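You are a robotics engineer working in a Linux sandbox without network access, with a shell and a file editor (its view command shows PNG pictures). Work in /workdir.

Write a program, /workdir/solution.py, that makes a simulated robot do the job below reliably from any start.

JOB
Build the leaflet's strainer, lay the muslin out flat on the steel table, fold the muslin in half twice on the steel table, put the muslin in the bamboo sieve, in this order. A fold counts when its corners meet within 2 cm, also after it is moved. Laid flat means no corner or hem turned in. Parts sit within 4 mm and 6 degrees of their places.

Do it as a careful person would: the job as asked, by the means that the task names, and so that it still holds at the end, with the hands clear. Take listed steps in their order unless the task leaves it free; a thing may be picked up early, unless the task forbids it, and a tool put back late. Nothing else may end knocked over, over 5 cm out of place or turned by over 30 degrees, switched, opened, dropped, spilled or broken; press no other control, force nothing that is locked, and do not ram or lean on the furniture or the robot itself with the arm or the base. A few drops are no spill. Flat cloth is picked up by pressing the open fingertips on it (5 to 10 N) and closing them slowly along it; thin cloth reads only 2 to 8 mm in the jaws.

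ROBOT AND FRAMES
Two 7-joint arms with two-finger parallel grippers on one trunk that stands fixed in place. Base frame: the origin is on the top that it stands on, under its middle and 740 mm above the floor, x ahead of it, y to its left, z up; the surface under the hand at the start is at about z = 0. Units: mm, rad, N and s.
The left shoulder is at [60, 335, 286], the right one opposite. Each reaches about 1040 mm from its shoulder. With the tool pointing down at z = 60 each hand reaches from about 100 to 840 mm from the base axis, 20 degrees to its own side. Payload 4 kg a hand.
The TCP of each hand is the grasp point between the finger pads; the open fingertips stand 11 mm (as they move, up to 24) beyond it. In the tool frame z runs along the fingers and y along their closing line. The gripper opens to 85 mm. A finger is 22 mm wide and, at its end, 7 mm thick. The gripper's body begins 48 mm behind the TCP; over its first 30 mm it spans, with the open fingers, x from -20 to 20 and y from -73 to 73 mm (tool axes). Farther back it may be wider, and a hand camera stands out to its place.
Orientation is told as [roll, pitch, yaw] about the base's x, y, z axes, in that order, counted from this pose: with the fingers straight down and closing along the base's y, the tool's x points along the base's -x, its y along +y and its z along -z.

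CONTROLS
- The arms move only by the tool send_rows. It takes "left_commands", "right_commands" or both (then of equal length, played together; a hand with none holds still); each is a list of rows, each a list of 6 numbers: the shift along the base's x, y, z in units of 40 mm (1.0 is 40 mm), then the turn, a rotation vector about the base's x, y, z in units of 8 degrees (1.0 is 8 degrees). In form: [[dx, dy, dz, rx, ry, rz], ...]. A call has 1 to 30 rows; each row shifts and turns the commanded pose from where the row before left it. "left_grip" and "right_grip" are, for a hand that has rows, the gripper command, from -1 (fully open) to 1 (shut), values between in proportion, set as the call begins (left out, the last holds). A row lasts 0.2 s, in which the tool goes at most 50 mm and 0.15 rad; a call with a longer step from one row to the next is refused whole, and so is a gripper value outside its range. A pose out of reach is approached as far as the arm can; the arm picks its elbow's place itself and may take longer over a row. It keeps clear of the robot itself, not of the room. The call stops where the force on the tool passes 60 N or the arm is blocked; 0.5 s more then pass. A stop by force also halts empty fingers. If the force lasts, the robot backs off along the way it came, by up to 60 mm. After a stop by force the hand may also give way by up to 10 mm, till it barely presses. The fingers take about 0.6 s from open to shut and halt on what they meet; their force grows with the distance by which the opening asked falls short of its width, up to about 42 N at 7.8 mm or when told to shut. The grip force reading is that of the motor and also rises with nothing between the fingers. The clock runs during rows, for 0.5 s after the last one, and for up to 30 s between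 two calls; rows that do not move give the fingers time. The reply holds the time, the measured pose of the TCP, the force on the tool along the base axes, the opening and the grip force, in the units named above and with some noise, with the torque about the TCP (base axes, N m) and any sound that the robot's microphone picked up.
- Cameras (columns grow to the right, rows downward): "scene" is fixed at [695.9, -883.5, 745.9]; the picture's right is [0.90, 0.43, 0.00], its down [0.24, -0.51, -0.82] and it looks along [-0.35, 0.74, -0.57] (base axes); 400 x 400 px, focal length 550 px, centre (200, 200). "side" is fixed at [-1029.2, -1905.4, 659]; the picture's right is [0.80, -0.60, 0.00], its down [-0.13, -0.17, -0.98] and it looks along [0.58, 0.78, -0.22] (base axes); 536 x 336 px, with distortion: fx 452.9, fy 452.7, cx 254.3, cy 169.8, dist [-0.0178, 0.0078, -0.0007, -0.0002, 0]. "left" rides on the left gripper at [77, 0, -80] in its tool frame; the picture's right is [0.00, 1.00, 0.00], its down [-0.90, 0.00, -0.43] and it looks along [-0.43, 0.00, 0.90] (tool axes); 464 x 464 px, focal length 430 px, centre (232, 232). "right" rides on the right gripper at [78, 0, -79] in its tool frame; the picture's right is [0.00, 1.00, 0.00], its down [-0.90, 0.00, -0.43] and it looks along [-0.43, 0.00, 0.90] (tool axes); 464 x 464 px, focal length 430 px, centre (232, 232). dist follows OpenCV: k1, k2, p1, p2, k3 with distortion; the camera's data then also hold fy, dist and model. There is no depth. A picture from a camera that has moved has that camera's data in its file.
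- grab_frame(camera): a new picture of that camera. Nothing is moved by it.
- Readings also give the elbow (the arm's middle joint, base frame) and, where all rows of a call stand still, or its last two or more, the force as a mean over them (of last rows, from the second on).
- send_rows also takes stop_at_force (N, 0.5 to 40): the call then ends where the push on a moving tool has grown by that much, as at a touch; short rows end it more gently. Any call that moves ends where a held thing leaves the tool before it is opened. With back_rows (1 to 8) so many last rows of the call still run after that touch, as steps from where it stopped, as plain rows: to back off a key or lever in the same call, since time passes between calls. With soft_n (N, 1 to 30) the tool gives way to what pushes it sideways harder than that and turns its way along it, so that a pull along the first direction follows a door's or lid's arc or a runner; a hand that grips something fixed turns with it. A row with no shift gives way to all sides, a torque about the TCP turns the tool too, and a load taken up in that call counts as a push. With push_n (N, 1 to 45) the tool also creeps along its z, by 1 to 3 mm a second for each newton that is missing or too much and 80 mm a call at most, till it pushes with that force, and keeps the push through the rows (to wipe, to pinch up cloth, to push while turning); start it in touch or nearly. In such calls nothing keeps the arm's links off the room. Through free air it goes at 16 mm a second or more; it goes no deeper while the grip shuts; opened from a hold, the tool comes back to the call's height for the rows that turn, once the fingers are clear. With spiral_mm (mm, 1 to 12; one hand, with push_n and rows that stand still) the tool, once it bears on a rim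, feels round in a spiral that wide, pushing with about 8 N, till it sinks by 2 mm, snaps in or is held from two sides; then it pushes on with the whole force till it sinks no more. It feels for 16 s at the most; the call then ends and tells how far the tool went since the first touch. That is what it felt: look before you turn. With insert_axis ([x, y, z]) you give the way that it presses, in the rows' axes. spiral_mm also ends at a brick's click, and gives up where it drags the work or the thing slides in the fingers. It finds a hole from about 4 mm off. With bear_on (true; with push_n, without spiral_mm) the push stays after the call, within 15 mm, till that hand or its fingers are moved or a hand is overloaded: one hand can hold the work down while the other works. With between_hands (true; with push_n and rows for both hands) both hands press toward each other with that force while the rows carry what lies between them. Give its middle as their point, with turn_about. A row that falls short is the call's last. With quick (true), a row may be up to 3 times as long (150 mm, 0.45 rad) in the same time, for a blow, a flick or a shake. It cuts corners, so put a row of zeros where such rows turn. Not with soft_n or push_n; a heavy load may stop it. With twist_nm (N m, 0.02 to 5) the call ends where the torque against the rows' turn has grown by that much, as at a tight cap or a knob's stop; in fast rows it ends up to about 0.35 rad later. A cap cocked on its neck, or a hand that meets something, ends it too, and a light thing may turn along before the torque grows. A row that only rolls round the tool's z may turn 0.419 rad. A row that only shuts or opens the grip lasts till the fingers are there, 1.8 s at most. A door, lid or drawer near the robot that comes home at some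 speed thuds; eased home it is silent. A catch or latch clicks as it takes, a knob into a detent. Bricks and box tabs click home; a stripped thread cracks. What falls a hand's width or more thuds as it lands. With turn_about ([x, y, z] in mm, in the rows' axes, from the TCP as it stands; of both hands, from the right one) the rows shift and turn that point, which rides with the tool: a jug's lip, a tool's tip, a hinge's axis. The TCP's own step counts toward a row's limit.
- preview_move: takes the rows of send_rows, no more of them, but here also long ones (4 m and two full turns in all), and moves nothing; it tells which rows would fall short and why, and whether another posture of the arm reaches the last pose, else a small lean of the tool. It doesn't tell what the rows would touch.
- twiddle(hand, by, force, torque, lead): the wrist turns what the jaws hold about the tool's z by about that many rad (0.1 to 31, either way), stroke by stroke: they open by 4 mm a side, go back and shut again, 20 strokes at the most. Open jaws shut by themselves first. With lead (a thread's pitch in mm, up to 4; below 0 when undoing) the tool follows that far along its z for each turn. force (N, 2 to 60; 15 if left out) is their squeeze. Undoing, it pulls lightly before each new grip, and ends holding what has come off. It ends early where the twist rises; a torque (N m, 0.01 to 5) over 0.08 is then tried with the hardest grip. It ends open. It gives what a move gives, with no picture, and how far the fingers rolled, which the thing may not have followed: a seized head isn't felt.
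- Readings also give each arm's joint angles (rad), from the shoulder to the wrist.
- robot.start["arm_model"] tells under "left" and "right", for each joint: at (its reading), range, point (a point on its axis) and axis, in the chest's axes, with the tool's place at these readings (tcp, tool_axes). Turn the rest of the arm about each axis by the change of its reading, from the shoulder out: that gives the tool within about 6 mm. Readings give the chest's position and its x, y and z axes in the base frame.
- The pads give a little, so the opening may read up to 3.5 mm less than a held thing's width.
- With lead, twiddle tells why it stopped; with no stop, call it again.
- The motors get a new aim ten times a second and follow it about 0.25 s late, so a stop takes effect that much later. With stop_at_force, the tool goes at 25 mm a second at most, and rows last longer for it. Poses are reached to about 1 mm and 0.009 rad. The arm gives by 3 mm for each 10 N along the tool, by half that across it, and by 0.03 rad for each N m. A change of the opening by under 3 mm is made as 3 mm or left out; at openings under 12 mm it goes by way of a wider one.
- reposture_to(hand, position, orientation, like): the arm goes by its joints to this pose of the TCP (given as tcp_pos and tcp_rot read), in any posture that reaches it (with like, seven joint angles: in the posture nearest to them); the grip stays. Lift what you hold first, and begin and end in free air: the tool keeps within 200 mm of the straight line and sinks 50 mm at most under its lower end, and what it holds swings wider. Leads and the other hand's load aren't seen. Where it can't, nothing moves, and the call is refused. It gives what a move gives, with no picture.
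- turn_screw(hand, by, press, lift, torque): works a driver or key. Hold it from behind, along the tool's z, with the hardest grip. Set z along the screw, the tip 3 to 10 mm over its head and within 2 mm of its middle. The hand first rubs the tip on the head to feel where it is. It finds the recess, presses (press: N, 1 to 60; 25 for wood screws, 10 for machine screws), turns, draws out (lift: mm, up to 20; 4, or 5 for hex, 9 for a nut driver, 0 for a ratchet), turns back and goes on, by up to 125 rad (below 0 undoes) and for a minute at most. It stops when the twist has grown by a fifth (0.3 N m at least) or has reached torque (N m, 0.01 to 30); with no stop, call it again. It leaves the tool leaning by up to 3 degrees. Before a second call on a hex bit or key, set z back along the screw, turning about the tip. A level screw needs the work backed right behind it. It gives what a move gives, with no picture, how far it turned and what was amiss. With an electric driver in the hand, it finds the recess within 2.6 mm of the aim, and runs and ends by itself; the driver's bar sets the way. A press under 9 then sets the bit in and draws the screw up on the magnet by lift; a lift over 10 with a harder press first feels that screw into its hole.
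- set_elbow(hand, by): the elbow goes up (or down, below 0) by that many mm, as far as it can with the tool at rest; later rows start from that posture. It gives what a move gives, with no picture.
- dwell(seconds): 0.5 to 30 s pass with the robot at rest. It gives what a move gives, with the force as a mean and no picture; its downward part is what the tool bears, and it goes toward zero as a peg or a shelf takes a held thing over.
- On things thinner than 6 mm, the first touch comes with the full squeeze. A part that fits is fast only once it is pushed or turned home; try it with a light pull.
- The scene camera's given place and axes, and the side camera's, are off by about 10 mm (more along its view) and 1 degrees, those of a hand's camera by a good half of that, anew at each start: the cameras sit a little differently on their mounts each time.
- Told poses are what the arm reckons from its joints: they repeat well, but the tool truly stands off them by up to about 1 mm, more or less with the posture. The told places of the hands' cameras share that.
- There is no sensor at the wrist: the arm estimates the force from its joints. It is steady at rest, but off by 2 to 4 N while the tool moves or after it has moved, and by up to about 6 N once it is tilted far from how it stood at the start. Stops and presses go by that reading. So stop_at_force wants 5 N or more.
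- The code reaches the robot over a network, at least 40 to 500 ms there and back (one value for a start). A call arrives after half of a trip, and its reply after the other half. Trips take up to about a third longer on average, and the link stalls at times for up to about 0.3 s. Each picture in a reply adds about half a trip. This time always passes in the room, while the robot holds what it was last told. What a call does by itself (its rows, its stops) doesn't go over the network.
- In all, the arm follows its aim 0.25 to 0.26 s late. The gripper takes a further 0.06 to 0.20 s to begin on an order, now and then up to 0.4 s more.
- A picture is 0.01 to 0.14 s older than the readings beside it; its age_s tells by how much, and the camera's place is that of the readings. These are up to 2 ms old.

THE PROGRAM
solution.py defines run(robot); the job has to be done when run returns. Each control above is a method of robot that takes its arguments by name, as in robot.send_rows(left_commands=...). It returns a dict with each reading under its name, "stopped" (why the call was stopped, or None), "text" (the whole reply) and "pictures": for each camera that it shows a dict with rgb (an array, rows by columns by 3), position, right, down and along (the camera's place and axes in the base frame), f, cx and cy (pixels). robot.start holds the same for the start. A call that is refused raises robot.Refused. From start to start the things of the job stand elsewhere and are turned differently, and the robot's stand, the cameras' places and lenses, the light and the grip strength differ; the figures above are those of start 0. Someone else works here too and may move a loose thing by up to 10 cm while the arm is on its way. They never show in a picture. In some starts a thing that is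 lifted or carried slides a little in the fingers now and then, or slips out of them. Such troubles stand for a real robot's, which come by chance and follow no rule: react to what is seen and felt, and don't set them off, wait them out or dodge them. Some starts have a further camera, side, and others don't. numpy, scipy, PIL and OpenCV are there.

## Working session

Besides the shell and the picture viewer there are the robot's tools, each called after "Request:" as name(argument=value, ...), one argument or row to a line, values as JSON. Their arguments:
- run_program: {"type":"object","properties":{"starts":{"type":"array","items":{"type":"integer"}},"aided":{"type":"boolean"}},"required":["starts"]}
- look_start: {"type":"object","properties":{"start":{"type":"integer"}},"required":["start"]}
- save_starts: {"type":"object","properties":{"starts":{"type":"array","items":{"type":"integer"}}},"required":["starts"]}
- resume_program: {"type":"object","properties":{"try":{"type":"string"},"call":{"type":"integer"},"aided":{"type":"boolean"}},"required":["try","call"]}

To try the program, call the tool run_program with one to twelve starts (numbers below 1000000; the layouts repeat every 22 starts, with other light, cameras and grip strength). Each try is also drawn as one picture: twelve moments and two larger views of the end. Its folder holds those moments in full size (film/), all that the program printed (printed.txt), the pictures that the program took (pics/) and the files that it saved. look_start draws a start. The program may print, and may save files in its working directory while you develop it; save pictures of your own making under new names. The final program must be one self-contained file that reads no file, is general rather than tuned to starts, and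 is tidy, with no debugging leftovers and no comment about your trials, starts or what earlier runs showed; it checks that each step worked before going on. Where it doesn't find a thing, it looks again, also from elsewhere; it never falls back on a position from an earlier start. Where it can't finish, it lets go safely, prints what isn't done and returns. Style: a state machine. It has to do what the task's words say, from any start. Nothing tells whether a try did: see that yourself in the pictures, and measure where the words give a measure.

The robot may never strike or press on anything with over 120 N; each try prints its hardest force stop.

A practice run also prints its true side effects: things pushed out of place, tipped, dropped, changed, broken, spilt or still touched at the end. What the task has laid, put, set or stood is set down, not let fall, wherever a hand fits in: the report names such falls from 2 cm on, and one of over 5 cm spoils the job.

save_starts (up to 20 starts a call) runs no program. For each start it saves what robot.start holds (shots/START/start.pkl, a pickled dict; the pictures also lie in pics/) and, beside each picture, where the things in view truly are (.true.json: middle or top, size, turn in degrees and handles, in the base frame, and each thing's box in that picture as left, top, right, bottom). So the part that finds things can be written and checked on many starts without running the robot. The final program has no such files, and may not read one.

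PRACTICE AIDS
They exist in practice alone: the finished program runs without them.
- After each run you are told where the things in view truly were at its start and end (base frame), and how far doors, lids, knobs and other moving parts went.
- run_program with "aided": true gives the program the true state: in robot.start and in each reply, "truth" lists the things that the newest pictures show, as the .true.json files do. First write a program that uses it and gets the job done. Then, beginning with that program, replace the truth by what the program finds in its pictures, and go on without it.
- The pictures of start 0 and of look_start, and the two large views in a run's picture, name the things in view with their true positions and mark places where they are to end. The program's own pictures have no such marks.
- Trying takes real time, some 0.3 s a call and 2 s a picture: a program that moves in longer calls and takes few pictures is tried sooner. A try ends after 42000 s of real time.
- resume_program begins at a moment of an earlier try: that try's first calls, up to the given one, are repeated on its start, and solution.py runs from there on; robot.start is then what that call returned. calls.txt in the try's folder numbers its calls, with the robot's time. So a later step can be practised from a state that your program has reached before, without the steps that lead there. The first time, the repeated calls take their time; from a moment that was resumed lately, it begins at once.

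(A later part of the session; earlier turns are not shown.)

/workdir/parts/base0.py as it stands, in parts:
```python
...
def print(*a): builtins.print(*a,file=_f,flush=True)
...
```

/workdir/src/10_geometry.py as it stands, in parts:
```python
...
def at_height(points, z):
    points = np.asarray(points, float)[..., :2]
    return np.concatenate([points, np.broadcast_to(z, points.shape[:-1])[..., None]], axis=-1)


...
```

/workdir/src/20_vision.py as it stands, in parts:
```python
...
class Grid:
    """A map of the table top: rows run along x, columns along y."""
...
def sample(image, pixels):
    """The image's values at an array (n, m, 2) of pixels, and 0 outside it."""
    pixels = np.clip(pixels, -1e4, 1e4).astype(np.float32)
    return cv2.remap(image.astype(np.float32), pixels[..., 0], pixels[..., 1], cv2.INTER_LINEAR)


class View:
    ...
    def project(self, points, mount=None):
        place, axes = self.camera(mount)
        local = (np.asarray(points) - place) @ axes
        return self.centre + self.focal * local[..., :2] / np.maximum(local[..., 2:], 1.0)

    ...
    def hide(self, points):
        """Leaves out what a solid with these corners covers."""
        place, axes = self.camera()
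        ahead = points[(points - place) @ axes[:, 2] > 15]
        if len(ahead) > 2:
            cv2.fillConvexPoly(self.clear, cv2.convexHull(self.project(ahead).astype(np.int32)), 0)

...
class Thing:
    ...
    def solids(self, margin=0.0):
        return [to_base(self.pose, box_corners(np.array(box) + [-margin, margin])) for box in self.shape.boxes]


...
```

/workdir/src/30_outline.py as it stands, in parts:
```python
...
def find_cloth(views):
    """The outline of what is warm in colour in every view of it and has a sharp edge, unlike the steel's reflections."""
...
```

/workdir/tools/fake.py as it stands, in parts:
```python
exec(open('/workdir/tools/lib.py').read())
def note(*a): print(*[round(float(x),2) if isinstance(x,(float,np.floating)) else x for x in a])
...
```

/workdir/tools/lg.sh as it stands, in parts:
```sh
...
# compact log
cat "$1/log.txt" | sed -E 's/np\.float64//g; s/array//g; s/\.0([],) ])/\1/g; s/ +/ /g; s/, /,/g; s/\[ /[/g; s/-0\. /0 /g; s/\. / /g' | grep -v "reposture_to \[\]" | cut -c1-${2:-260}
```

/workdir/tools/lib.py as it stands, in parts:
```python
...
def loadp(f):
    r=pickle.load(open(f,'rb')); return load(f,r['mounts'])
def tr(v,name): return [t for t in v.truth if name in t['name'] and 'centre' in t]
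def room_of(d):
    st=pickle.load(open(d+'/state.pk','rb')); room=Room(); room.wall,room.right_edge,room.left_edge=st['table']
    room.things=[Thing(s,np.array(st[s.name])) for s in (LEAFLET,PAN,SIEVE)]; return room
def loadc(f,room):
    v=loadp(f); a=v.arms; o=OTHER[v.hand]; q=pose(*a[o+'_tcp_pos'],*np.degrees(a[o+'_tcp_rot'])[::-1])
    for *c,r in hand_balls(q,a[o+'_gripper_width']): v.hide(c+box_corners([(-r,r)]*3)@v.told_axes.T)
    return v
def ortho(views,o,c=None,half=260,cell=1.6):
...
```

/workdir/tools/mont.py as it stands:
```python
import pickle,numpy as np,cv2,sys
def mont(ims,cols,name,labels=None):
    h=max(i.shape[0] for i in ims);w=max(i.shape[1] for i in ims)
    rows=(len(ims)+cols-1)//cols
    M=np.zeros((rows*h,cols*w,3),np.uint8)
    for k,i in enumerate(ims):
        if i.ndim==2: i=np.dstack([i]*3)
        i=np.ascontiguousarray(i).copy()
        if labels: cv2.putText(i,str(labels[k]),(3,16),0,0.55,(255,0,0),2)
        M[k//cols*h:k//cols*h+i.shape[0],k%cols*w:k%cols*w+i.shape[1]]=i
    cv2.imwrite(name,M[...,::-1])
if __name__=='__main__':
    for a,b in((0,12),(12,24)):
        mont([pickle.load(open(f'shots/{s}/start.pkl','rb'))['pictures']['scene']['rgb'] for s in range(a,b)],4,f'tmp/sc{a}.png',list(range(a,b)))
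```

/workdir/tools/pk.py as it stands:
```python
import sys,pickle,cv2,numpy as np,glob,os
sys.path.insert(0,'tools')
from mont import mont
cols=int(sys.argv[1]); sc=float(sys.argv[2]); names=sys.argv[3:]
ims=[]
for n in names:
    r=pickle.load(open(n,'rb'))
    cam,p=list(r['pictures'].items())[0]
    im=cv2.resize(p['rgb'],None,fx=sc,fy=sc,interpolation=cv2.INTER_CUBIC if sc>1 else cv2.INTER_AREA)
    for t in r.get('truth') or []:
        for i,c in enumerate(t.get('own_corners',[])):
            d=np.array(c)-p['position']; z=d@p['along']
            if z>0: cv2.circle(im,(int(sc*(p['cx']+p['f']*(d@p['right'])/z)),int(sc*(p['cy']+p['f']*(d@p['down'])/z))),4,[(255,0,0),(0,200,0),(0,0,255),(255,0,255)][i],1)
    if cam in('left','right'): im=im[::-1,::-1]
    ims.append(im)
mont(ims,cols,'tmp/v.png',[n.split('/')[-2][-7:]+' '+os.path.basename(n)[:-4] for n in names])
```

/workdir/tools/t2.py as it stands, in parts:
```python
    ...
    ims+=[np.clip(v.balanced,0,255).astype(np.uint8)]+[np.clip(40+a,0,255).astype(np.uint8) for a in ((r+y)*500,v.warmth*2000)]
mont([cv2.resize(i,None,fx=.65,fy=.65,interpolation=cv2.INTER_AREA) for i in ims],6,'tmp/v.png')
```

Request:
run_program(
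  starts=[0,1,3,9,10,11,14,16,17,20],
  aided=true,
)

```text
start 0: the program ran to its end; ended at 539 s after 216 calls; force stops 0; side effects: none; picture: runs/013_start0/film.png
truly, at the start (base frame, mm): sieve batten middle [520.0, 203.0, 13.0], turned -94.0 degrees; sieve batten middle [342.0, 234.0, 13.0], turned -103.0 degrees; bamboo sieve middle [162.0, 147.0, 21.0], turned 3.0 degrees; muslin middle [270.0, -79.0, 14.0], its own corners [[385.0, -82.0, 1.0], [323.0, -18.0, 2.0], [193.0, -106.0, 1.0], [182.0, -171.0, 1.0]], 24% lying open; steel table top [320.0, -54.0, 0.0], turned 90.0 degrees; bamboo sieve top [162.0, 147.0, 4.0], turned -177.0 degrees; light switch rocker middle [734.0, 150.0, 453.0], turned to 7.0 degrees (shut -7.0, open 7.0); strainer leaflet middle [612.0, -175.0, 133.0], turned -95.0 degrees; blue syrup pan middle [340.0, -370.0, 38.0], turned 0.0 degrees
truly, at the end (base frame, mm): sieve batten middle [341.0, -314.0, 79.0], turned 0.0 degrees; sieve batten middle [341.0, -425.0, 79.0], turned 180.0 degrees; bamboo sieve middle [340.0, -369.0, 104.0], turned 0.0 degrees; muslin middle [241.0, 305.0, 15.0], its own corners [[208.0, 272.0, 2.0], [189.0, 343.0, 1.0], [231.0, 412.0, 1.0], [356.0, 305.0, 12.0]], 25% lying open; steel table top [320.0, -54.0, 0.0], turned 90.0 degrees; bamboo sieve top [340.0, -369.0, 87.0], turned 180.0 degrees; light switch rocker middle [734.0, 150.0, 453.0], turned to 7.0 degrees (shut -7.0, open 7.0)
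truly, parts that move: light switch rocker turns from -7 (shut) to 7 (open) degrees: 7 at the start, 7 to 7 on the way, 7 at the end

start 1: the program ran to its end; ended at 682 s after 281 calls; force stops 0; side effects: none; picture: runs/013_start1/film.png
truly, at the start (base frame, mm): sieve batten middle [402.0, 360.0, 13.0], turned -88.0 degrees; sieve batten middle [502.0, 361.0, 13.0], turned -74.0 degrees; bamboo sieve middle [261.0, 332.0, 21.0], turned 0.0 degrees; muslin middle [304.0, 47.0, 17.0], its own corners [[406.0, 7.0, 1.0], [360.0, 85.0, 2.0], [201.0, 85.0, 1.0], [269.0, -52.0, 1.0]], 20% lying open; steel table top [270.0, 46.0, 0.0], turned 90.0 degrees; bamboo sieve top [261.0, 332.0, 4.0], turned -180.0 degrees; strainer leaflet middle [545.0, -37.0, 133.0], turned -93.0 degrees; light switch rocker middle [684.0, 250.0, 453.0], turned to 7.0 degrees (shut -7.0, open 7.0); blue syrup pan middle [290.0, -270.0, 38.0], turned 0.0 degrees
truly, at the end (base frame, mm): sieve batten middle [290.0, -219.0, 79.0], turned 0.0 degrees; sieve batten middle [290.0, -329.0, 79.0], turned 0.0 degrees; bamboo sieve middle [288.0, -280.0, 104.0], turned -2.0 degrees; muslin middle [379.0, 279.0, 16.0], its own corners [[356.0, 269.0, 41.0], [369.0, 329.0, 1.0], [452.0, 300.0, 1.0], [274.0, 221.0, 1.0]], 21% lying open; steel table top [270.0, 46.0, 0.0], turned 90.0 degrees; bamboo sieve top [288.0, -280.0, 87.0], turned 178.0 degrees; light switch rocker middle [684.0, 250.0, 453.0], turned to 7.0 degrees (shut -7.0, open 7.0); strainer leaflet middle [545.0, -37.0, 133.0], turned -93.0 degrees; blue syrup pan middle [290.0, -274.0, 38.0], turned 0.0 degrees
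truly, parts that move: light switch rocker turns from -7 (shut) to 7 (open) degrees: 7 at the start, 7 to 7 on the way, 7 at the end

start 3: the program ran to its end; ended at 585 s after 241 calls; force stops 1, the hardest at 72 N; side effects: none; picture: runs/013_start3/film.png
truly, at the start (base frame, mm): sieve batten middle [441.0, 201.0, 13.0], turned -97.0 degrees; sieve batten middle [594.0, 263.0, 13.0], turned -97.0 degrees; bamboo sieve middle [253.0, 229.0, 21.0], turned 81.0 degrees; muslin middle [241.0, -55.0, 17.0], its own corners [[346.0, -100.0, 1.0], [317.0, -2.0, 1.0], [139.0, -34.0, 1.0], [206.0, -158.0, 1.0]], 23% lying open; steel table top [320.0, -55.0, 0.0], turned 90.0 degrees; bamboo sieve top [253.0, 229.0, 4.0], turned -99.0 degrees; strainer leaflet middle [590.0, -122.0, 133.0], turned -89.0 degrees; blue syrup pan middle [340.0, -370.0, 38.0], turned 0.0 degrees; door middle [772.0, 899.0, 259.0], turned to 0.0 degrees (shut 0.0, open 100.0)
truly, at the end (base frame, mm): sieve batten middle [340.0, -425.0, 79.0], turned -180.0 degrees; sieve batten middle [339.0, -316.0, 79.0], turned -180.0 degrees; bamboo sieve middle [342.0, -369.0, 104.0], turned 91.0 degrees; muslin middle [316.0, 348.0, 11.0], its own corners [[417.0, 346.0, 2.0], [266.0, 414.0, -39.0], [311.0, 339.0, 1.0], [308.0, 292.0, 6.0]], 20% lying open; steel table top [320.0, -55.0, 0.0], turned 90.0 degrees; bamboo sieve top [342.0, -369.0, 87.0], turned -179.0 degrees
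truly, parts that move: door turns from 0 (shut) to 100 (open) degrees: 0 at the start, 0 to 0 on the way, 0 at the end; light switch rocker turns from -7 (shut) to 7 (open) degrees: 7 at the start, 7 to 7 on the way, 7 at the end
EXC no clear way for the two hands

start 9: the program ran to its end; ended at 575 s after 251 calls; force stops 0; side effects: none; picture: runs/013_start9/film.png
truly, at the start (base frame, mm): sieve batten middle [466.0, 250.0, 13.0], turned -90.0 degrees; sieve batten middle [602.0, 236.0, 13.0], turned 137.0 degrees; bamboo sieve middle [284.0, 208.0, 21.0], turned 72.0 degrees; muslin middle [299.0, -77.0, 16.0], its own corners [[401.0, -110.0, 1.0], [358.0, -21.0, 2.0], [204.0, -40.0, 4.0], [217.0, -161.0, 1.0]], 21% lying open; steel table top [320.0, -55.0, 0.0], turned 90.0 degrees; bamboo sieve top [284.0, 208.0, 4.0], turned -108.0 degrees; strainer leaflet middle [620.0, -114.0, 133.0], turned -93.0 degrees; light switch rocker middle [735.0, 150.0, 453.0], turned to 7.0 degrees (shut -7.0, open 7.0); blue syrup pan middle [340.0, -370.0, 38.0], turned 0.0 degrees
truly, at the end (base frame, mm): sieve batten middle [340.0, -425.0, 79.0], turned 0.0 degrees; sieve batten middle [340.0, -315.0, 79.0], turned 180.0 degrees; bamboo sieve middle [343.0, -369.0, 104.0], turned 89.0 degrees; muslin middle [495.0, -94.0, 24.0], its own corners [[445.0, -129.0, 5.0], [512.0, -81.0, 5.0], [519.0, -220.0, 5.0], [493.0, -123.0, 1.0]], 19% lying open; steel table top [320.0, -55.0, 0.0], turned 90.0 degrees; bamboo sieve top [343.0, -369.0, 87.0], turned 179.0 degrees; light switch rocker middle [735.0, 150.0, 453.0], turned to 7.0 degrees (shut -7.0, open 7.0); strainer leaflet middle [620.0, -114.0, 133.0], turned -93.0 degrees
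truly, parts that move: light switch rocker turns from -7 (shut) to 7 (open) degrees: 7 at the start, 7 to 7 on the way, 7 at the end
EXC the muslin is not in view on the table

start 10: the program ran to its end; ended at 535 s after 241 calls; force stops 0; side effects: none; picture: runs/013_start10/film.png
truly, at the start (base frame, mm): sieve batten middle [448.0, 312.0, 13.0], turned -98.0 degrees; sieve batten middle [594.0, 312.0, 13.0], turned -66.0 degrees; bamboo sieve middle [244.0, 220.0, 21.0], turned 95.0 degrees; muslin middle [380.0, -42.0, 16.0], its own corners [[486.0, -92.0, 1.0], [465.0, 6.0, 2.0], [295.0, -72.0, 1.0], [322.0, -144.0, 1.0]], 24% lying open; steel table top [320.0, -4.0, 0.0], turned 90.0 degrees; bamboo sieve top [244.0, 220.0, 4.0], turned -85.0 degrees; light switch rocker middle [735.0, 200.0, 453.0], turned to 7.0 degrees (shut -7.0, open 7.0); strainer leaflet middle [600.0, -118.0, 133.0], turned -83.0 degrees; blue syrup pan middle [340.0, -320.0, 38.0], turned 0.0 degrees
truly, at the end (base frame, mm): sieve batten middle [341.0, -375.0, 79.0], turned 0.0 degrees; sieve batten middle [340.0, -265.0, 79.0], turned 0.0 degrees; bamboo sieve middle [340.0, -319.0, 104.0], turned 90.0 degrees; muslin middle [280.0, 122.0, 2.0], its own corners [[421.0, 287.0, 1.0], [129.0, 254.0, 3.0], [149.0, -30.0, 1.0], [361.0, 35.0, 3.0]], 91% lying open; steel table top [320.0, -4.0, 0.0], turned 90.0 degrees; bamboo sieve top [340.0, -319.0, 87.0], turned -180.0 degrees; light switch rocker middle [735.0, 200.0, 453.0], turned to 7.0 degrees (shut -7.0, open 7.0); strainer leaflet middle [600.0, -118.0, 133.0], turned -83.0 degrees
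truly, parts that move: light switch rocker turns from -7 (shut) to 7 (open) degrees: 7 at the start, 7 to 7 on the way, 7 at the end

start 11: the program ran to its end; ended at 585 s after 225 calls; force stops 0; side effects: none; picture: runs/013_start11/film.png
truly, at the start (base frame, mm): sieve batten middle [460.0, 290.0, 13.0], turned -88.0 degrees; sieve batten middle [575.0, 210.0, 13.0], turned -91.0 degrees; bamboo sieve middle [311.0, 260.0, 21.0], turned 3.0 degrees; muslin middle [349.0, 15.0, 15.0], its own corners [[467.0, -4.0, 4.0], [419.0, 71.0, 1.0], [286.0, -18.0, 1.0], [314.0, -83.0, 3.0]], 24% lying open; steel table top [320.0, -4.0, 0.0], turned 90.0 degrees; bamboo sieve top [311.0, 260.0, 4.0], turned -177.0 degrees; strainer leaflet middle [605.0, -160.0, 133.0], turned -92.0 degrees; blue syrup pan middle [340.0, -320.0, 38.0], turned 0.0 degrees; light switch rocker middle [735.0, 200.0, 453.0], turned to 7.0 degrees (shut -7.0, open 7.0)
truly, at the end (base frame, mm): sieve batten middle [341.0, -265.0, 79.0], turned 0.0 degrees; sieve batten middle [339.0, -376.0, 79.0], turned 0.0 degrees; bamboo sieve middle [341.0, -321.0, 104.0], turned 0.0 degrees; muslin middle [314.0, 61.0, 1.0], its own corners [[465.0, -86.0, 1.0], [459.0, 210.0, 1.0], [159.0, 221.0, 2.0], [167.0, -88.0, 10.0]], 97% lying open; steel table top [320.0, -4.0, 0.0], turned 90.0 degrees; bamboo sieve top [341.0, -321.0, 87.0], turned 180.0 degrees; light switch rocker middle [735.0, 200.0, 453.0], turned to 7.0 degrees (shut -7.0, open 7.0); strainer leaflet middle [605.0, -160.0, 133.0], turned -92.0 degrees
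truly, parts that move: light switch rocker turns from -7 (shut) to 7 (open) degrees: 7 at the start, 7 to 7 on the way, 7 at the end

start 14: the program ran to its end; ended at 363 s after 165 calls; force stops 0; side effects: none; picture: runs/013_start14/film.png
truly, at the start (base frame, mm): sieve batten middle [436.0, 286.0, 13.0], turned -112.0 degrees; sieve batten middle [594.0, 298.0, 13.0], turned 58.0 degrees; bamboo sieve middle [229.0, 214.0, 21.0], turned -89.0 degrees; muslin middle [296.0, -33.0, 15.0], its own corners [[411.0, -34.0, 1.0], [353.0, 38.0, 2.0], [229.0, -60.0, 5.0], [232.0, -128.0, 1.0]], 23% lying open; steel table top [320.0, -4.0, 0.0], turned 90.0 degrees; bamboo sieve top [229.0, 214.0, 4.0], turned 91.0 degrees; strainer leaflet middle [590.0, -178.0, 133.0], turned -91.0 degrees; blue syrup pan middle [340.0, -320.0, 38.0], turned 0.0 degrees; light switch rocker middle [735.0, 200.0, 453.0], turned to 7.0 degrees (shut -7.0, open 7.0)
truly, at the end (base frame, mm): sieve batten middle [340.0, -375.0, 79.0], turned -180.0 degrees; sieve batten middle [341.0, -265.0, 79.0], turned 0.0 degrees; bamboo sieve middle [339.0, -319.0, 104.0], turned -90.0 degrees; muslin middle [274.0, 120.0, 1.0], its own corners [[291.0, -96.0, 10.0], [466.0, 135.0, 20.0], [258.0, 342.0, 1.0], [69.0, 106.0, 1.0]], 97% lying open; steel table top [320.0, -4.0, 0.0], turned 90.0 degrees; bamboo sieve top [339.0, -319.0, 87.0], turned -180.0 degrees; light switch rocker middle [735.0, 200.0, 453.0], turned to 7.0 degrees (shut -7.0, open 7.0); strainer leaflet middle [590.0, -178.0, 133.0], turned -91.0 degrees
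truly, parts that move: light switch rocker turns from -7 (shut) to 7 (open) degrees: 7 at the start, 7 to 7 on the way, 7 at the end

start 16: the program ran to its end; ended at 714 s after 304 calls; force stops 0; side effects: none; picture: runs/013_start16/film.png
truly, at the start (base frame, mm): sieve batten middle [442.0, 219.0, 13.0], turned -84.0 degrees; sieve batten middle [590.0, 238.0, 13.0], turned -44.0 degrees; bamboo sieve middle [245.0, 278.0, 21.0], turned 6.0 degrees; muslin middle [298.0, -41.0, 14.0], its own corners [[413.0, -60.0, 3.0], [362.0, 12.0, 2.0], [226.0, -43.0, 1.0], [212.0, -122.0, 1.0]], 23% lying open; steel table top [320.0, -4.0, 0.0], turned 90.0 degrees; bamboo sieve top [245.0, 278.0, 4.0], turned -174.0 degrees; strainer leaflet middle [613.0, -194.0, 133.0], turned -93.0 degrees; light switch rocker middle [734.0, 200.0, 453.0], turned to 7.0 degrees (shut -7.0, open 7.0); blue syrup pan middle [340.0, -320.0, 38.0], turned 0.0 degrees
truly, at the end (base frame, mm): sieve batten middle [340.0, -375.0, 79.0], turned 0.0 degrees; sieve batten middle [340.0, -265.0, 79.0], turned 0.0 degrees; bamboo sieve middle [340.0, -320.0, 104.0], turned 0.0 degrees; muslin middle [321.0, 22.0, 2.0], its own corners [[457.0, 176.0, 1.0], [175.0, 151.0, 16.0], [169.0, -140.0, 1.0], [471.0, -120.0, 1.0]], 96% lying open; steel table top [320.0, -4.0, 0.0], turned 90.0 degrees; bamboo sieve top [340.0, -320.0, 87.0], turned -180.0 degrees; light switch rocker middle [734.0, 200.0, 453.0], turned to 7.0 degrees (shut -7.0, open 7.0); strainer leaflet middle [613.0, -194.0, 133.0], turned -93.0 degrees
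truly, parts that move: light switch rocker turns from -7 (shut) to 7 (open) degrees: 7 at the start, 7 to 7 on the way, 7 at the end

start 17: the program ran to its end; ended at 581 s after 244 calls; force stops 0; side effects: none; picture: runs/013_start17/film.png
truly, at the start (base frame, mm): sieve batten middle [459.0, 315.0, 13.0], turned -89.0 degrees; sieve batten middle [530.0, 196.0, 13.0], turned 91.0 degrees; bamboo sieve middle [251.0, 209.0, 21.0], turned -94.0 degrees; muslin middle [312.0, -73.0, 16.0], its own corners [[433.0, -80.0, 6.0], [370.0, -15.0, 1.0], [218.0, -80.0, 1.0], [323.0, -198.0, 1.0]], 25% lying open; steel table top [320.0, -4.0, 0.0], turned 90.0 degrees; bamboo sieve top [251.0, 209.0, 4.0], turned 86.0 degrees; strainer leaflet middle [594.0, -169.0, 133.0], turned -86.0 degrees; light switch rocker middle [734.0, 200.0, 453.0], turned to 7.0 degrees (shut -7.0, open 7.0); blue syrup pan middle [340.0, -320.0, 38.0], turned 0.0 degrees
truly, at the end (base frame, mm): sieve batten middle [340.0, -265.0, 79.0], turned 0.0 degrees; sieve batten middle [341.0, -374.0, 79.0], turned 180.0 degrees; bamboo sieve middle [340.0, -319.0, 104.0], turned -90.0 degrees; muslin middle [328.0, 139.0, 2.0], its own corners [[376.0, -75.0, 12.0], [490.0, 176.0, 5.0], [277.0, 352.0, 1.0], [123.0, 93.0, 7.0]], 92% lying open; steel table top [320.0, -4.0, 0.0], turned 90.0 degrees; bamboo sieve top [340.0, -319.0, 87.0], turned -180.0 degrees; light switch rocker middle [734.0, 200.0, 453.0], turned to 7.0 degrees (shut -7.0, open 7.0); strainer leaflet middle [594.0, -169.0, 133.0], turned -86.0 degrees
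truly, parts that move: light switch rocker turns from -7 (shut) to 7 (open) degrees: 7 at the start, 7 to 7 on the way, 7 at the end

start 20: the program ran to its end; ended at 549 s after 244 calls; force stops 0; side effects: none; picture: runs/013_start20/film.png
truly, at the start (base frame, mm): sieve batten middle [379.0, 173.0, 13.0], turned -89.0 degrees; sieve batten middle [500.0, 260.0, 13.0], turned -119.0 degrees; bamboo sieve middle [156.0, 148.0, 21.0], turned 91.0 degrees; muslin middle [295.0, -52.0, 15.0], its own corners [[404.0, -29.0, 12.0], [305.0, 64.0, 10.0], [294.0, -114.0, 29.0], [330.0, -192.0, 1.0]], 24% lying open; steel table top [270.0, -54.0, 0.0], turned 90.0 degrees; bamboo sieve top [156.0, 148.0, 4.0], turned -89.0 degrees; light switch rocker middle [684.0, 150.0, 453.0], turned to 7.0 degrees (shut -7.0, open 7.0); strainer leaflet middle [538.0, -112.0, 133.0], turned -87.0 degrees; blue syrup pan middle [290.0, -370.0, 38.0], turned 0.0 degrees
truly, at the end (base frame, mm): sieve batten middle [292.0, -424.0, 79.0], turned 0.0 degrees; sieve batten middle [290.0, -315.0, 79.0], turned -180.0 degrees; bamboo sieve middle [290.0, -369.0, 104.0], turned 91.0 degrees; muslin middle [255.0, 26.0, 2.0], its own corners [[407.0, -126.0, 2.0], [366.0, 156.0, 1.0], [103.0, 183.0, 13.0], [110.0, -113.0, 1.0]], 91% lying open; steel table top [270.0, -54.0, 0.0], turned 90.0 degrees; bamboo sieve top [290.0, -369.0, 87.0], turned -179.0 degrees; light switch rocker middle [684.0, 150.0, 453.0], turned to 7.0 degrees (shut -7.0, open 7.0); strainer leaflet middle [538.0, -112.0, 133.0], turned -87.0 degrees
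truly, parts that move: light switch rocker turns from -7 (shut) to 7 (open) degrees: 7 at the start, 7 to 7 on the way, 7 at the end
```

```bash
cd /workdir; cat > tools/looks.py <<'E'
# montage of all LOOKs of the runs: one row per run
exec(open('/workdir/tools/lib.py').read())
import re
cols=int(sys.argv[1]); cell=float(sys.argv[2]); ims=[]
for d in sys.argv[3:]:
    sel=slice(None)
    if ':' in d: d,a,b=d.split(':'); sel=slice(int(a) if a else None,int(b) if b else None)
    room=room_of(d); L=open(d+'/log.txt').read().split('\n'); files=sorted(glob.glob(d+'/p*.pkl')); row=[]
    for i,l in [(i,l) for i,l in enumerate(L) if ' LOOK ' in l][sel]:
        n=int(l[1:].split()[0]); k=int(l.split('LOOK ')[1].split()[0])
        V=[loadc(f,room) for f in [f for f in files if int(f.split('/p')[-1][:-4])<=n][-k:]]
        for v in V:
            for t in room.things: v.hide(t.solids(4)[0])
        o=find_cloth(V)
        if o is None: continue
        half=230; im=ortho(V,o,half=half,cell=cell); txt=''
        for m in L[i+1:]:
            if ' LOOK ' in m: break
            if ' pressed ' in m:
                for x,y in re.findall(r'\(array\(\[ *(-?[\d.]+) *, *(-?[\d.]+)',m):
                    p=(half-(np.array([float(x),float(y)])-o.middle))/cell; cv2.drawMarker(im,(int(p[1]),int(p[0])),(0,0,0),cv2.MARKER_TILTED_CROSS,9,2)
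            if ' pinched ' in m: txt+=m.split('pinched ')[1].replace(' ','')
            if ' stretch ' in m: txt+=' %d'%float(m.split('stretch ')[1].split()[1])
            if 'SETBACK' in m: txt+=' !'+m.split('SETBACK')[1][-14:]
        cv2.putText(im,txt,(2,im.shape[0]-4),0,0.4,(255,255,0),1); cv2.putText(im,f"{d.split('start')[1]}:{n} {o.area/900:.0f}%",(2,12),0,0.45,(255,0,0),1)
        row.append(im)
    ims+=row
mont(ims,cols,'tmp/v.png')
E
python3 tools/looks.py 8 2.0 runs/013_start{0,1,3,9,10}; grep -h -e SETBACK -e '  !' runs/013_start*/log.txt | grep -v "reposture_to \[\]" | sed 's/^[^]]*] *//' | cut -c1-170 | sed -E 's/[0-9]+/N/g' | sort | uniq -c
```

```text
      2 ! reposture_to ['stops so far: N, the hardest at N N']
      1 ! send_rows ["right hand out of reach, approached as far as the arm can: row N (row N: the arm would meet the robot's body; short by N.N mm and N.N rad)"]
      1 ! send_rows ['heard: thud', 'stopped in row N (left hand): the held thing left the tool; the commanded pose is now the measured one']
      1 ! send_rows ['right hand out of reach, approached as far as the arm can: row N (row N: joint N at its end (N is at the shoulder); short by N.N mm and N.N rad)', 'stops so
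      1 ! send_rows ['right hand out of reach, approached as far as the arm can: row N (row N: joint N at its end (N is at the shoulder); short by N.N mm and N.N rad)']
      9 ! send_rows ['stopped in row N (left hand): the held thing left the tool; the commanded pose is now the measured one']
      3 ! send_rows ['stopped in row N (right hand): the held thing left the tool; the commanded pose is now the measured one']
      1 ! send_rows ['stops so far: N, the hardest at N N', 'stopped in row N (left hand): the force on the tool passed its limit at N N (the readings are from after the stop)
     44 ! send_rows ['stops so far: N, the hardest at N N']
      1 ! send_rows ['the left tool went since the first touch: [-N.N, -N.N, -N.N]', 'stopped in row N (left hand): it sank and bears again, or is held from two sides; the comman
      1 SETBACK no two tips of the muslin are within reach
      1 SETBACK stopped in row N (left hand): it sank and bears again, or is held from two sides; the commanded pose is now the measured one
      1 SETBACK stopped in row N (left hand): the force on the tool passed its limit at N N (the readings are from after the stop) (hand on the other arm); the commanded pose i
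     10 SETBACK stopped in row N (left hand): the held thing left the tool; the commanded pose is now the measured one
      3 SETBACK stopped in row N (right hand): the held thing left the tool; the commanded pose is now the measured one
      1 SETBACK the batten is not between the fingers
      9 SETBACK the muslin is not between the fingers
      1 SETBACK the right hand fell short of its place
      1 SETBACK the sieve is not between the fingers
```

View /workdir/tmp/v.png

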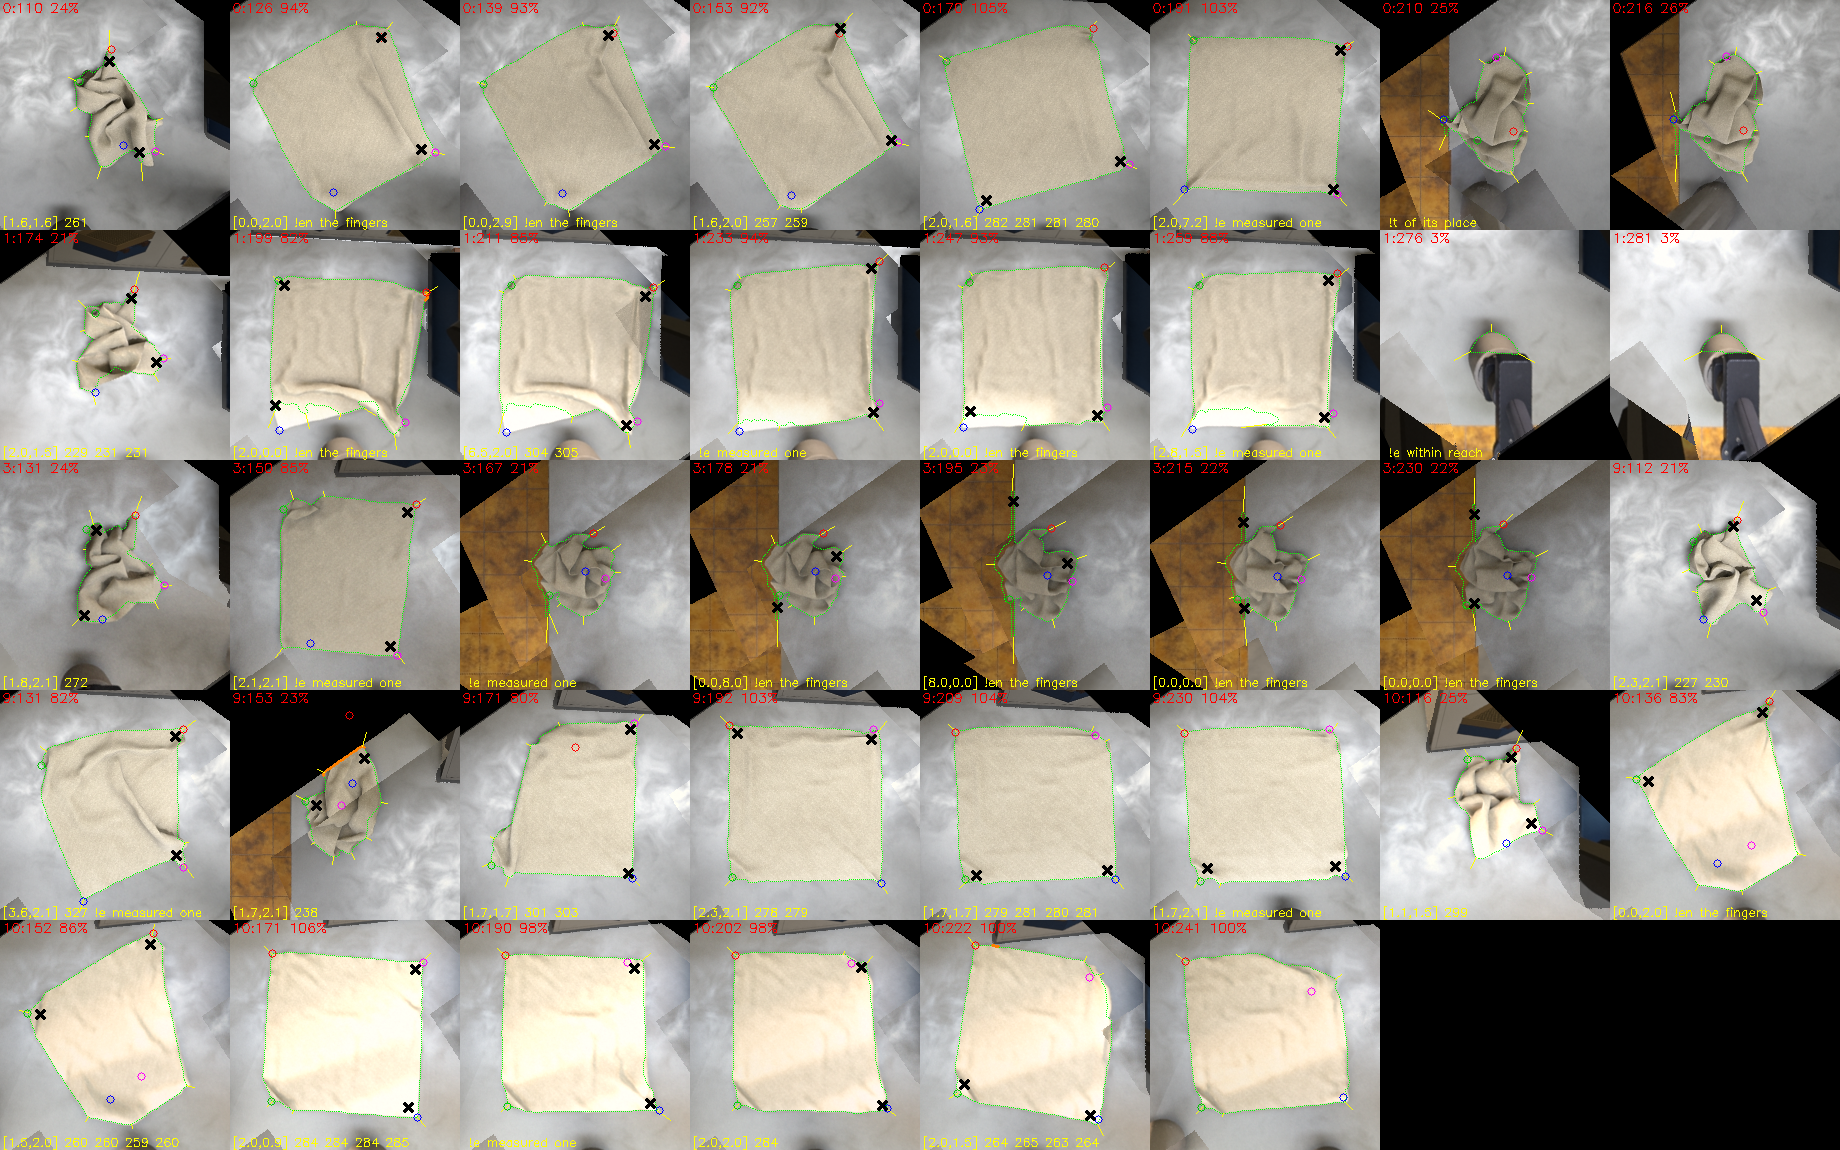

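```bash
cd /workdir && python3 tools/looks.py 8 2.0 runs/013_start{11,14,16,17,20}; cat > tmp/s.py <<'E'
import re,glob,sys
rows=[]
for d in sorted(glob.glob(f'runs/{sys.argv[1]}_start*')):
    for blk in open(d+'/log.txt').read().split('STYLE')[1:]:
        st=eval(blk.split('\n')[0]); m=re.search(r'pinched (\[.*\])',blk); pr=re.search(r'pressed (.*)',blk)
        if not pr: continue
        P=[[float(x) for x in a.split(',')] for a in re.findall(r'array\(\[([^]]*)\]',pr.group(1))]
        sl=re.search(r'SETBACK stopped in row (\d+) \((\w)',blk)
        rows.append((st['turn'],len(st['steps']),st['inset'],d.split('start')[1],m and m.group(1),int(P[0][4]),int(P[2][4]),sl and ('slip',sl.group(1),'after stretch' if 'stretch' in blk else '')))
for r in sorted(rows,key=lambda r:r[:3]): print(*[x for x in r if x is not None],end=' | ')
E
python3 tmp/s.py 013; echo; grep -h stretch runs/013_start{9,10}/log.txt | cut -d']' -f2- | tr '\n' ';'
```

```text
0 1 12 1 [2.0, 0.0] -20 -13 | 0 1 12 14 [1.6, 1.6] 0 -6 | 0 1 12 16 [2.2, 1.5] 0 -7 | 0 1 12 17 [0.8, 1.9] 28 0 ('slip', '7', '') | 0 1 12 20 0 -7 ('slip', '3', '') | 0 1 22 0 [0.0, 2.0] -13 0 | 0 1 22 10 [1.1, 1.5] 6 6 | 0 1 22 10 [2.0, 0.9] -14 0 | 0 1 22 3 [2.1, 2.1] 0 0 ('slip', '5', '') | 0 1 22 9 [3.6, 2.1] -6 0 ('slip', '3', 'after stretch') | 0 1 22 9 [1.7, 2.1] -21 -6 ('slip', '7', '') | 0 3 12 0 [2.0, 1.6] -20 -6 | 0 3 12 1 [6.5, 2.0] 13 49 | 0 3 12 11 [2.5, 2.5] -6 0 | 0 3 12 11 [2.2, 1.4] 0 0 | 0 3 12 16 [3.0, 1.9] 0 0 | 0 3 12 17 [1.5, 2.3] 0 0 | 0 3 12 17 [3.4, 1.9] 0 34 | 0 3 12 17 [1.9, 1.9] -13 0 | 0 3 12 9 [1.7, 1.7] -7 14 | 0 3 22 0 [0.0, 2.9] 0 0 | 0 3 22 11 [2.9, 2.2] 0 7 | 0 3 22 14 [1.9, 1.9] 0 0 | 0 3 22 16 [3.3, 3.3] -6 0 | 0 3 22 16 [2.2, 2.2] 0 0 | 0 3 22 20 [1.5, 4.1] 6 0 | 0 3 22 3 [0.0, 8.0] -13 27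 | 0 3 22 3 [8.0, 0.0] 0 0 | 0 3 22 9 [2.3, 2.1] -7 -27 | 90 1 12 0 [1.6, 2.0] -14 0 | 90 1 12 1 [2.0, 0.0] 0 -7 | 90 1 12 11 [2.2, 1.4] 14 0 | 90 1 12 11 [1.4, 2.2] 7 0 | 90 1 12 11 [1.4, 1.4] 0 0 | 90 1 12 14 [1.9, 1.1] -6 0 | 90 1 12 16 [2.2, 1.5] 0 -7 | 90 1 12 17 [1.5, 1.9] 0 0 | 90 1 12 3 [1.8, 2.1] 0 0 | 90 1 22 0 [1.6, 1.6] 14 0 | 90 1 22 1 [2.8, 1.5] 13 -21 ('slip', '8', '') | 90 1 22 10 [1.5, 2.0] -7 -6 | 90 1 22 10 [2.0, 1.5] 27 6 | 90 1 22 16 [2.2, 1.5] 14 0 | 90 1 22 17 [1.9, 1.5] 0 35 | 90 1 22 3 [0.0, 0.0] 0 14 | 90 1 22 9 [2.3, 2.1] 0 0 | 90 3 12 0 [2.0, 7.2] -6 0 ('slip', '7', '') | 90 3 12 1 [2.0, 1.5] -14 0 | 90 3 12 1 13 -6 ('slip', '3', '') | 90 3 12 10 [2.0, 2.0] 0 0 | 90 3 12 20 [1.5, 1.5] 0 0 | 90 3 12 20 [3.6, 1.5] -20 20 | 90 3 12 20 [2.0, 1.5] 21 0 | 90 3 22 10 [0.0, 2.0] 0 0 | 90 3 22 10 0 0 ('slip', '3', '') | 90 3 22 16 [1.5, 1.5] 0 0 | 90 3 22 17 [4.2, 2.3] 0 -6 | 90 3 22 20 [3.2, 2.4] 0 0 | 90 3 22 20 [2.7, 1.5] 0 -14 ('slip', '4', '') | 90 3 22 3 [0.0, 0.0] 0 13 | 90 3 22 9 [1.7, 2.1] 35 0 | 90 3 22 9 [1.7, 1.7] 21 6 | 
 stretch True 227.56 0.5 2.35 [2.1, 2.3]; stretch True 230.82 0.5 4.65 [2.1, 2.3]; stretch False 327.9 2.55 4.1 [2.1, 2.7]; stretch True 238.0 -0.18 2.91 [2.1, 1.7]; stretch True 301.07 -0.55 2.0 [1.7, 1.7]; stretch True 303.3 -0.55 3.65 [1.7, 1.7]; stretch True 278.21 1.85 4.1 [2.1, 2.3]; stretch True 279.38 1.85 6.2 [2.1, 2.3]; stretch True 279.75 1.95 4.45 [1.7, 1.7]; stretch True 281.13 1.95 3.35 [1.7, 1.7]; stretch True 280.86 1.95 4.05 [1.7, 1.7]; stretch True 281.84 1.95 4.45 [1.7, 1.7]; stretch False 299.46 -0.44 3.69 [1.5, 1.5]; stretch True 260.97 7.1 4.7 [2.0, 1.5]; stretch True 260.68 7.1 3.25 [2.0, 1.5]; stretch True 259.8 7.1 3.4 [2.0, 1.5]; stretch True 260.5 7.1 3.2 [2.0, 1.5]; stretch True 284.09 4.2 4.7 [0.9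, 2.0]; stretch True 284.91 4.2 4.5 [0.9, 2.0]; stretch True 284.56 4.2 4.85 [0.9, 2.0]; stretch True 285.29 4.2 5.0 [0.9, 2.0]; stretch True 284.14 -0.85 2.85 [2.0, 2.0]; stretch True 264.31 5.45 4.1 [2.0, 1.5]; stretch True 265.13 5.45 4.7 [2.0, 1.5]; stretch True 263.97 5.45 5.5 [2.0, 1.5]; stretch True 264.8 5.45 4.35 [2.0, 1.5];
```

View /workdir/tmp/v.png

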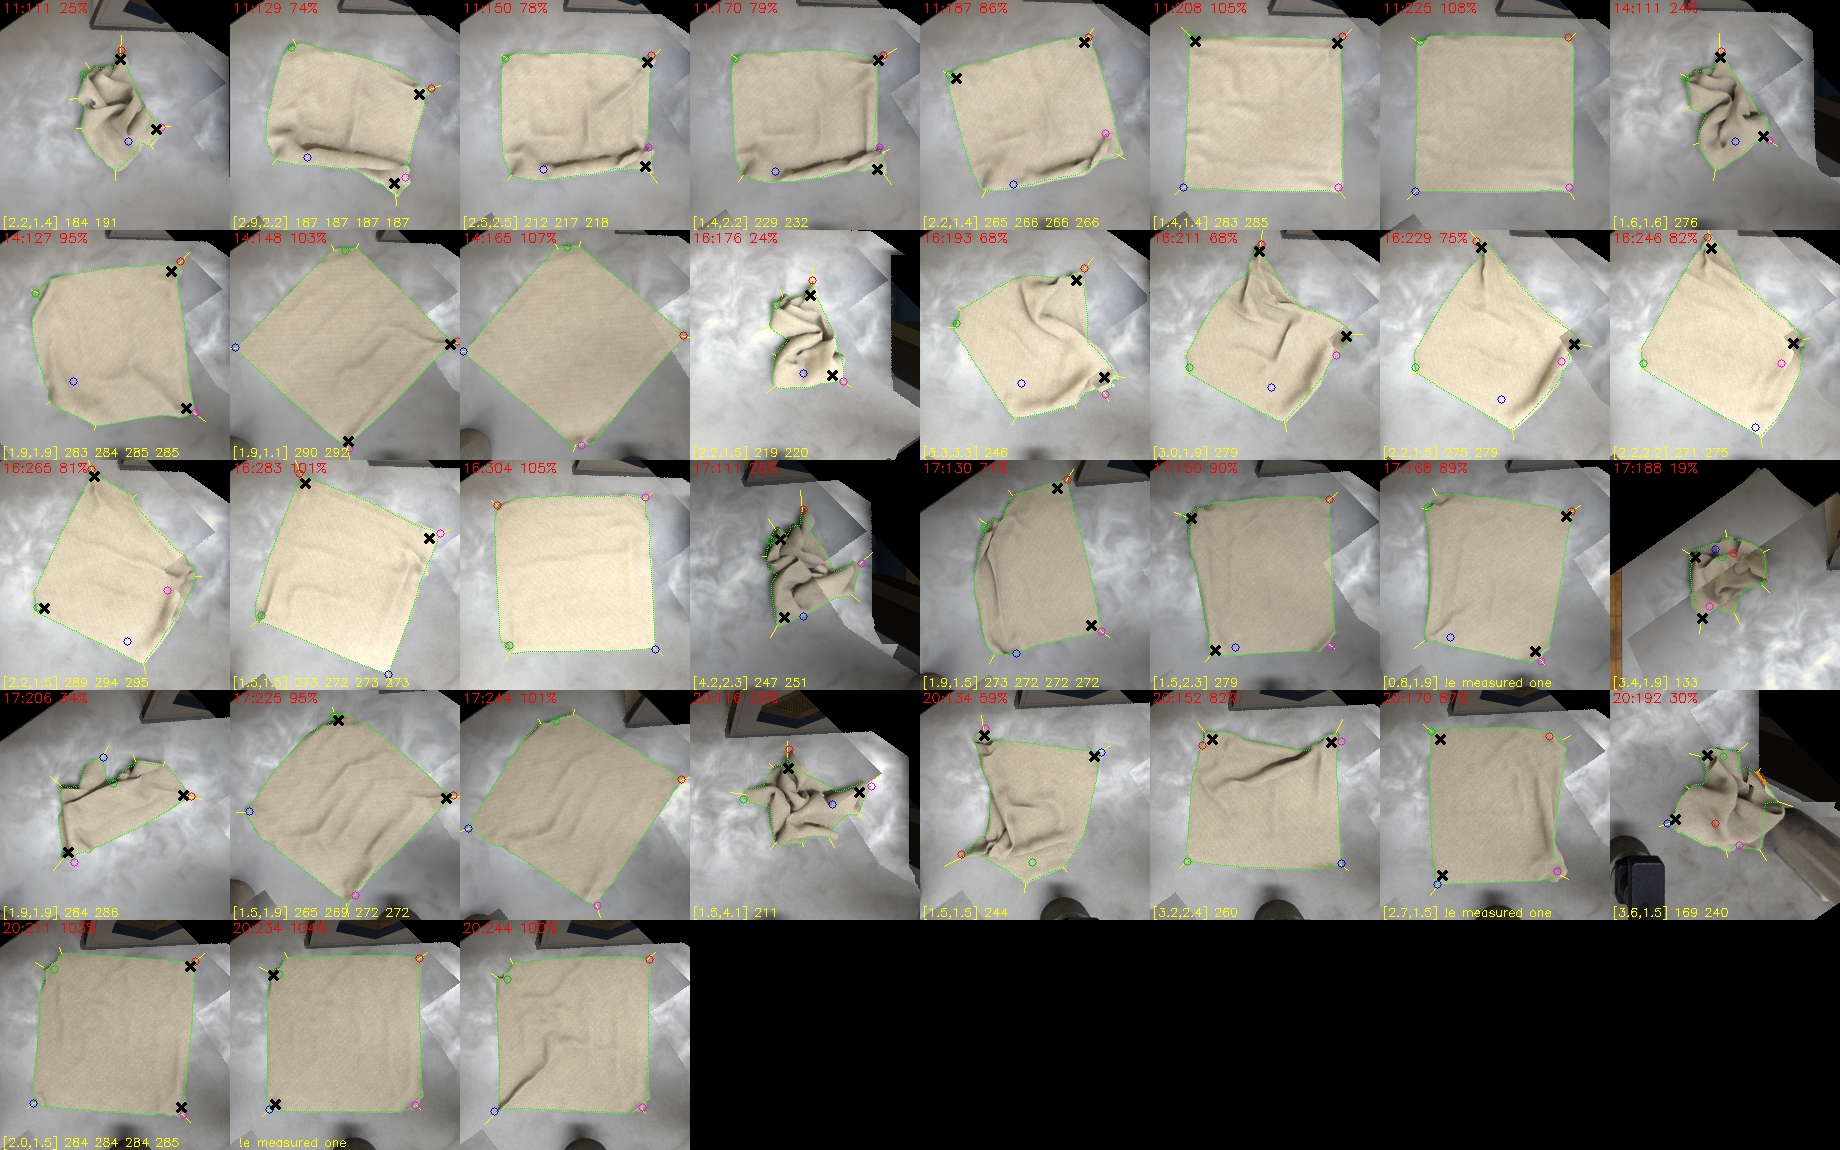

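```bash
cd /workdir && cat > tools/zoom.py <<'E'
# zoom.py COLS run:call:corner ...  (both views before that call, around the true corner)
exec(open('/workdir/tools/lib.py').read())
ims=[];lab=[]
for a in sys.argv[2:]:
    d,n,k=a.split(':')
    for f in [f for f in sorted(glob.glob(f'runs/{d}/p*.pkl')) if int(f.split('/p')[-1][:-4])<=int(n)][-2:]:
        v=loadp(f); c=np.array(tr(v,'muslin')[0]['own_corners'][int(k)]); G=Grid(tuple(c[:2]-55),tuple(c[:2]+55),0.4)
        im=np.clip(sample(v.balanced,v.project(at_height(G.points,2))),0,255); im=np.clip((im-im.mean())*1.8+150,0,255).astype(np.uint8)[::-1,::-1]; ims.append(im); lab.append(a[9:]+' z%d'%c[2])
mont(ims,int(sys.argv[1]),'tmp/v.png',lab)
E
python3 tools/zoom.py 6 013_start11:225:1 013_start14:165:1 013_start16:304:1 013_start17:244:1 013_start20:234:1 013_start9:230:1 013_start10:202:1 013_start0:191:1 013_start1:247:1; cp tmp/v.png tmp/v2.png; python3 tools/pk.py 4 0.9 runs/013_start11/p21[45].pkl runs/013_start17/p23[34].pkl; grep -h LOOK runs/013_start{0,9,11,14,16,20}/log.txt | awk '$6>92000' | cut -d' ' -f6- 
```

```text
94305 [314.8 312. ] [293.9  38.5] [([[466, -79, 1], [401, 214, 14], [104, 148, 1], [194, -151, 1]], 18.0, 0.95)]
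92441 [314.5 311.3] [273.4  42. ] [([[409, -123, 1], [421, 184, 16], [122, 202, 16], [113, -103, 2]], 16.0, 0.94)]
92768 [314.3 311.1] [324.1  43.5] [([[481, 194, 4], [179, 188, 15], [167, -109, 1], [473, -95, 1]], 15.0, 0.94)]
93912 [314.1 313.9] [335.   33.5] [([[479, 191, 1], [184, 171, 16], [186, -130, 1], [473, -89, 1]], 16.0, 0.94)]
93821 [314.1 313.8] [259.3  50.5] [([[402, 211, 3], [105, 179, 5], [115, -110, 1], [408, -79, 4]], 14.0, 0.94)]
94617 [317.7 309. ] [310.1  66.7] [([[466, -89, 3], [467, 217, 6], [164, 228, 2], [163, -81, 10]], 10.0, 0.95)]
96803 [316.5 313.3] [312.5  61.6] [([[465, -86, 1], [459, 210, 1], [159, 221, 2], [167, -88, 10]], 11.0, 0.97)]
92467 [315.9 311.3] [288.3 104.7] [([[294, -120, 13], [476, 104, 20], [281, 323, 1], [80, 96, 1]], 20.0, 0.94)]
96397 [316.9 315.2] [272.3 121.4] [([[291, -96, 10], [466, 135, 20], [258, 342, 1], [69, 106, 1]], 20.0, 0.97)]
94347 [315.2 311.6] [318.4  22.1] [([[457, 176, 1], [175, 151, 16], [169, -140, 1], [471, -120, 1]], 16.0, 0.96)]
92915 [312.6 307.6] [256.9  32.7] [([[403, -130, 1], [386, 153, 1], [120, 194, 1], [97, -104, 1]], 12.0, 0.94)]
93457 [314.3 307.6] [255.5  21. ] [([[407, -130, 2], [375, 152, 1], [105, 172, 1], [113, -121, 1]], 12.0, 0.94)]Traceback (most recent call last):
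  File "/workdir/tools/pk.py", line 7, in <module>
    r=pickle.load(open(n,'rb'))
                  ~~~~^^^^^^^^
FileNotFoundError: [Errno 2] No such file or directory: 'runs/013_start17/p23[34].pkl'
```

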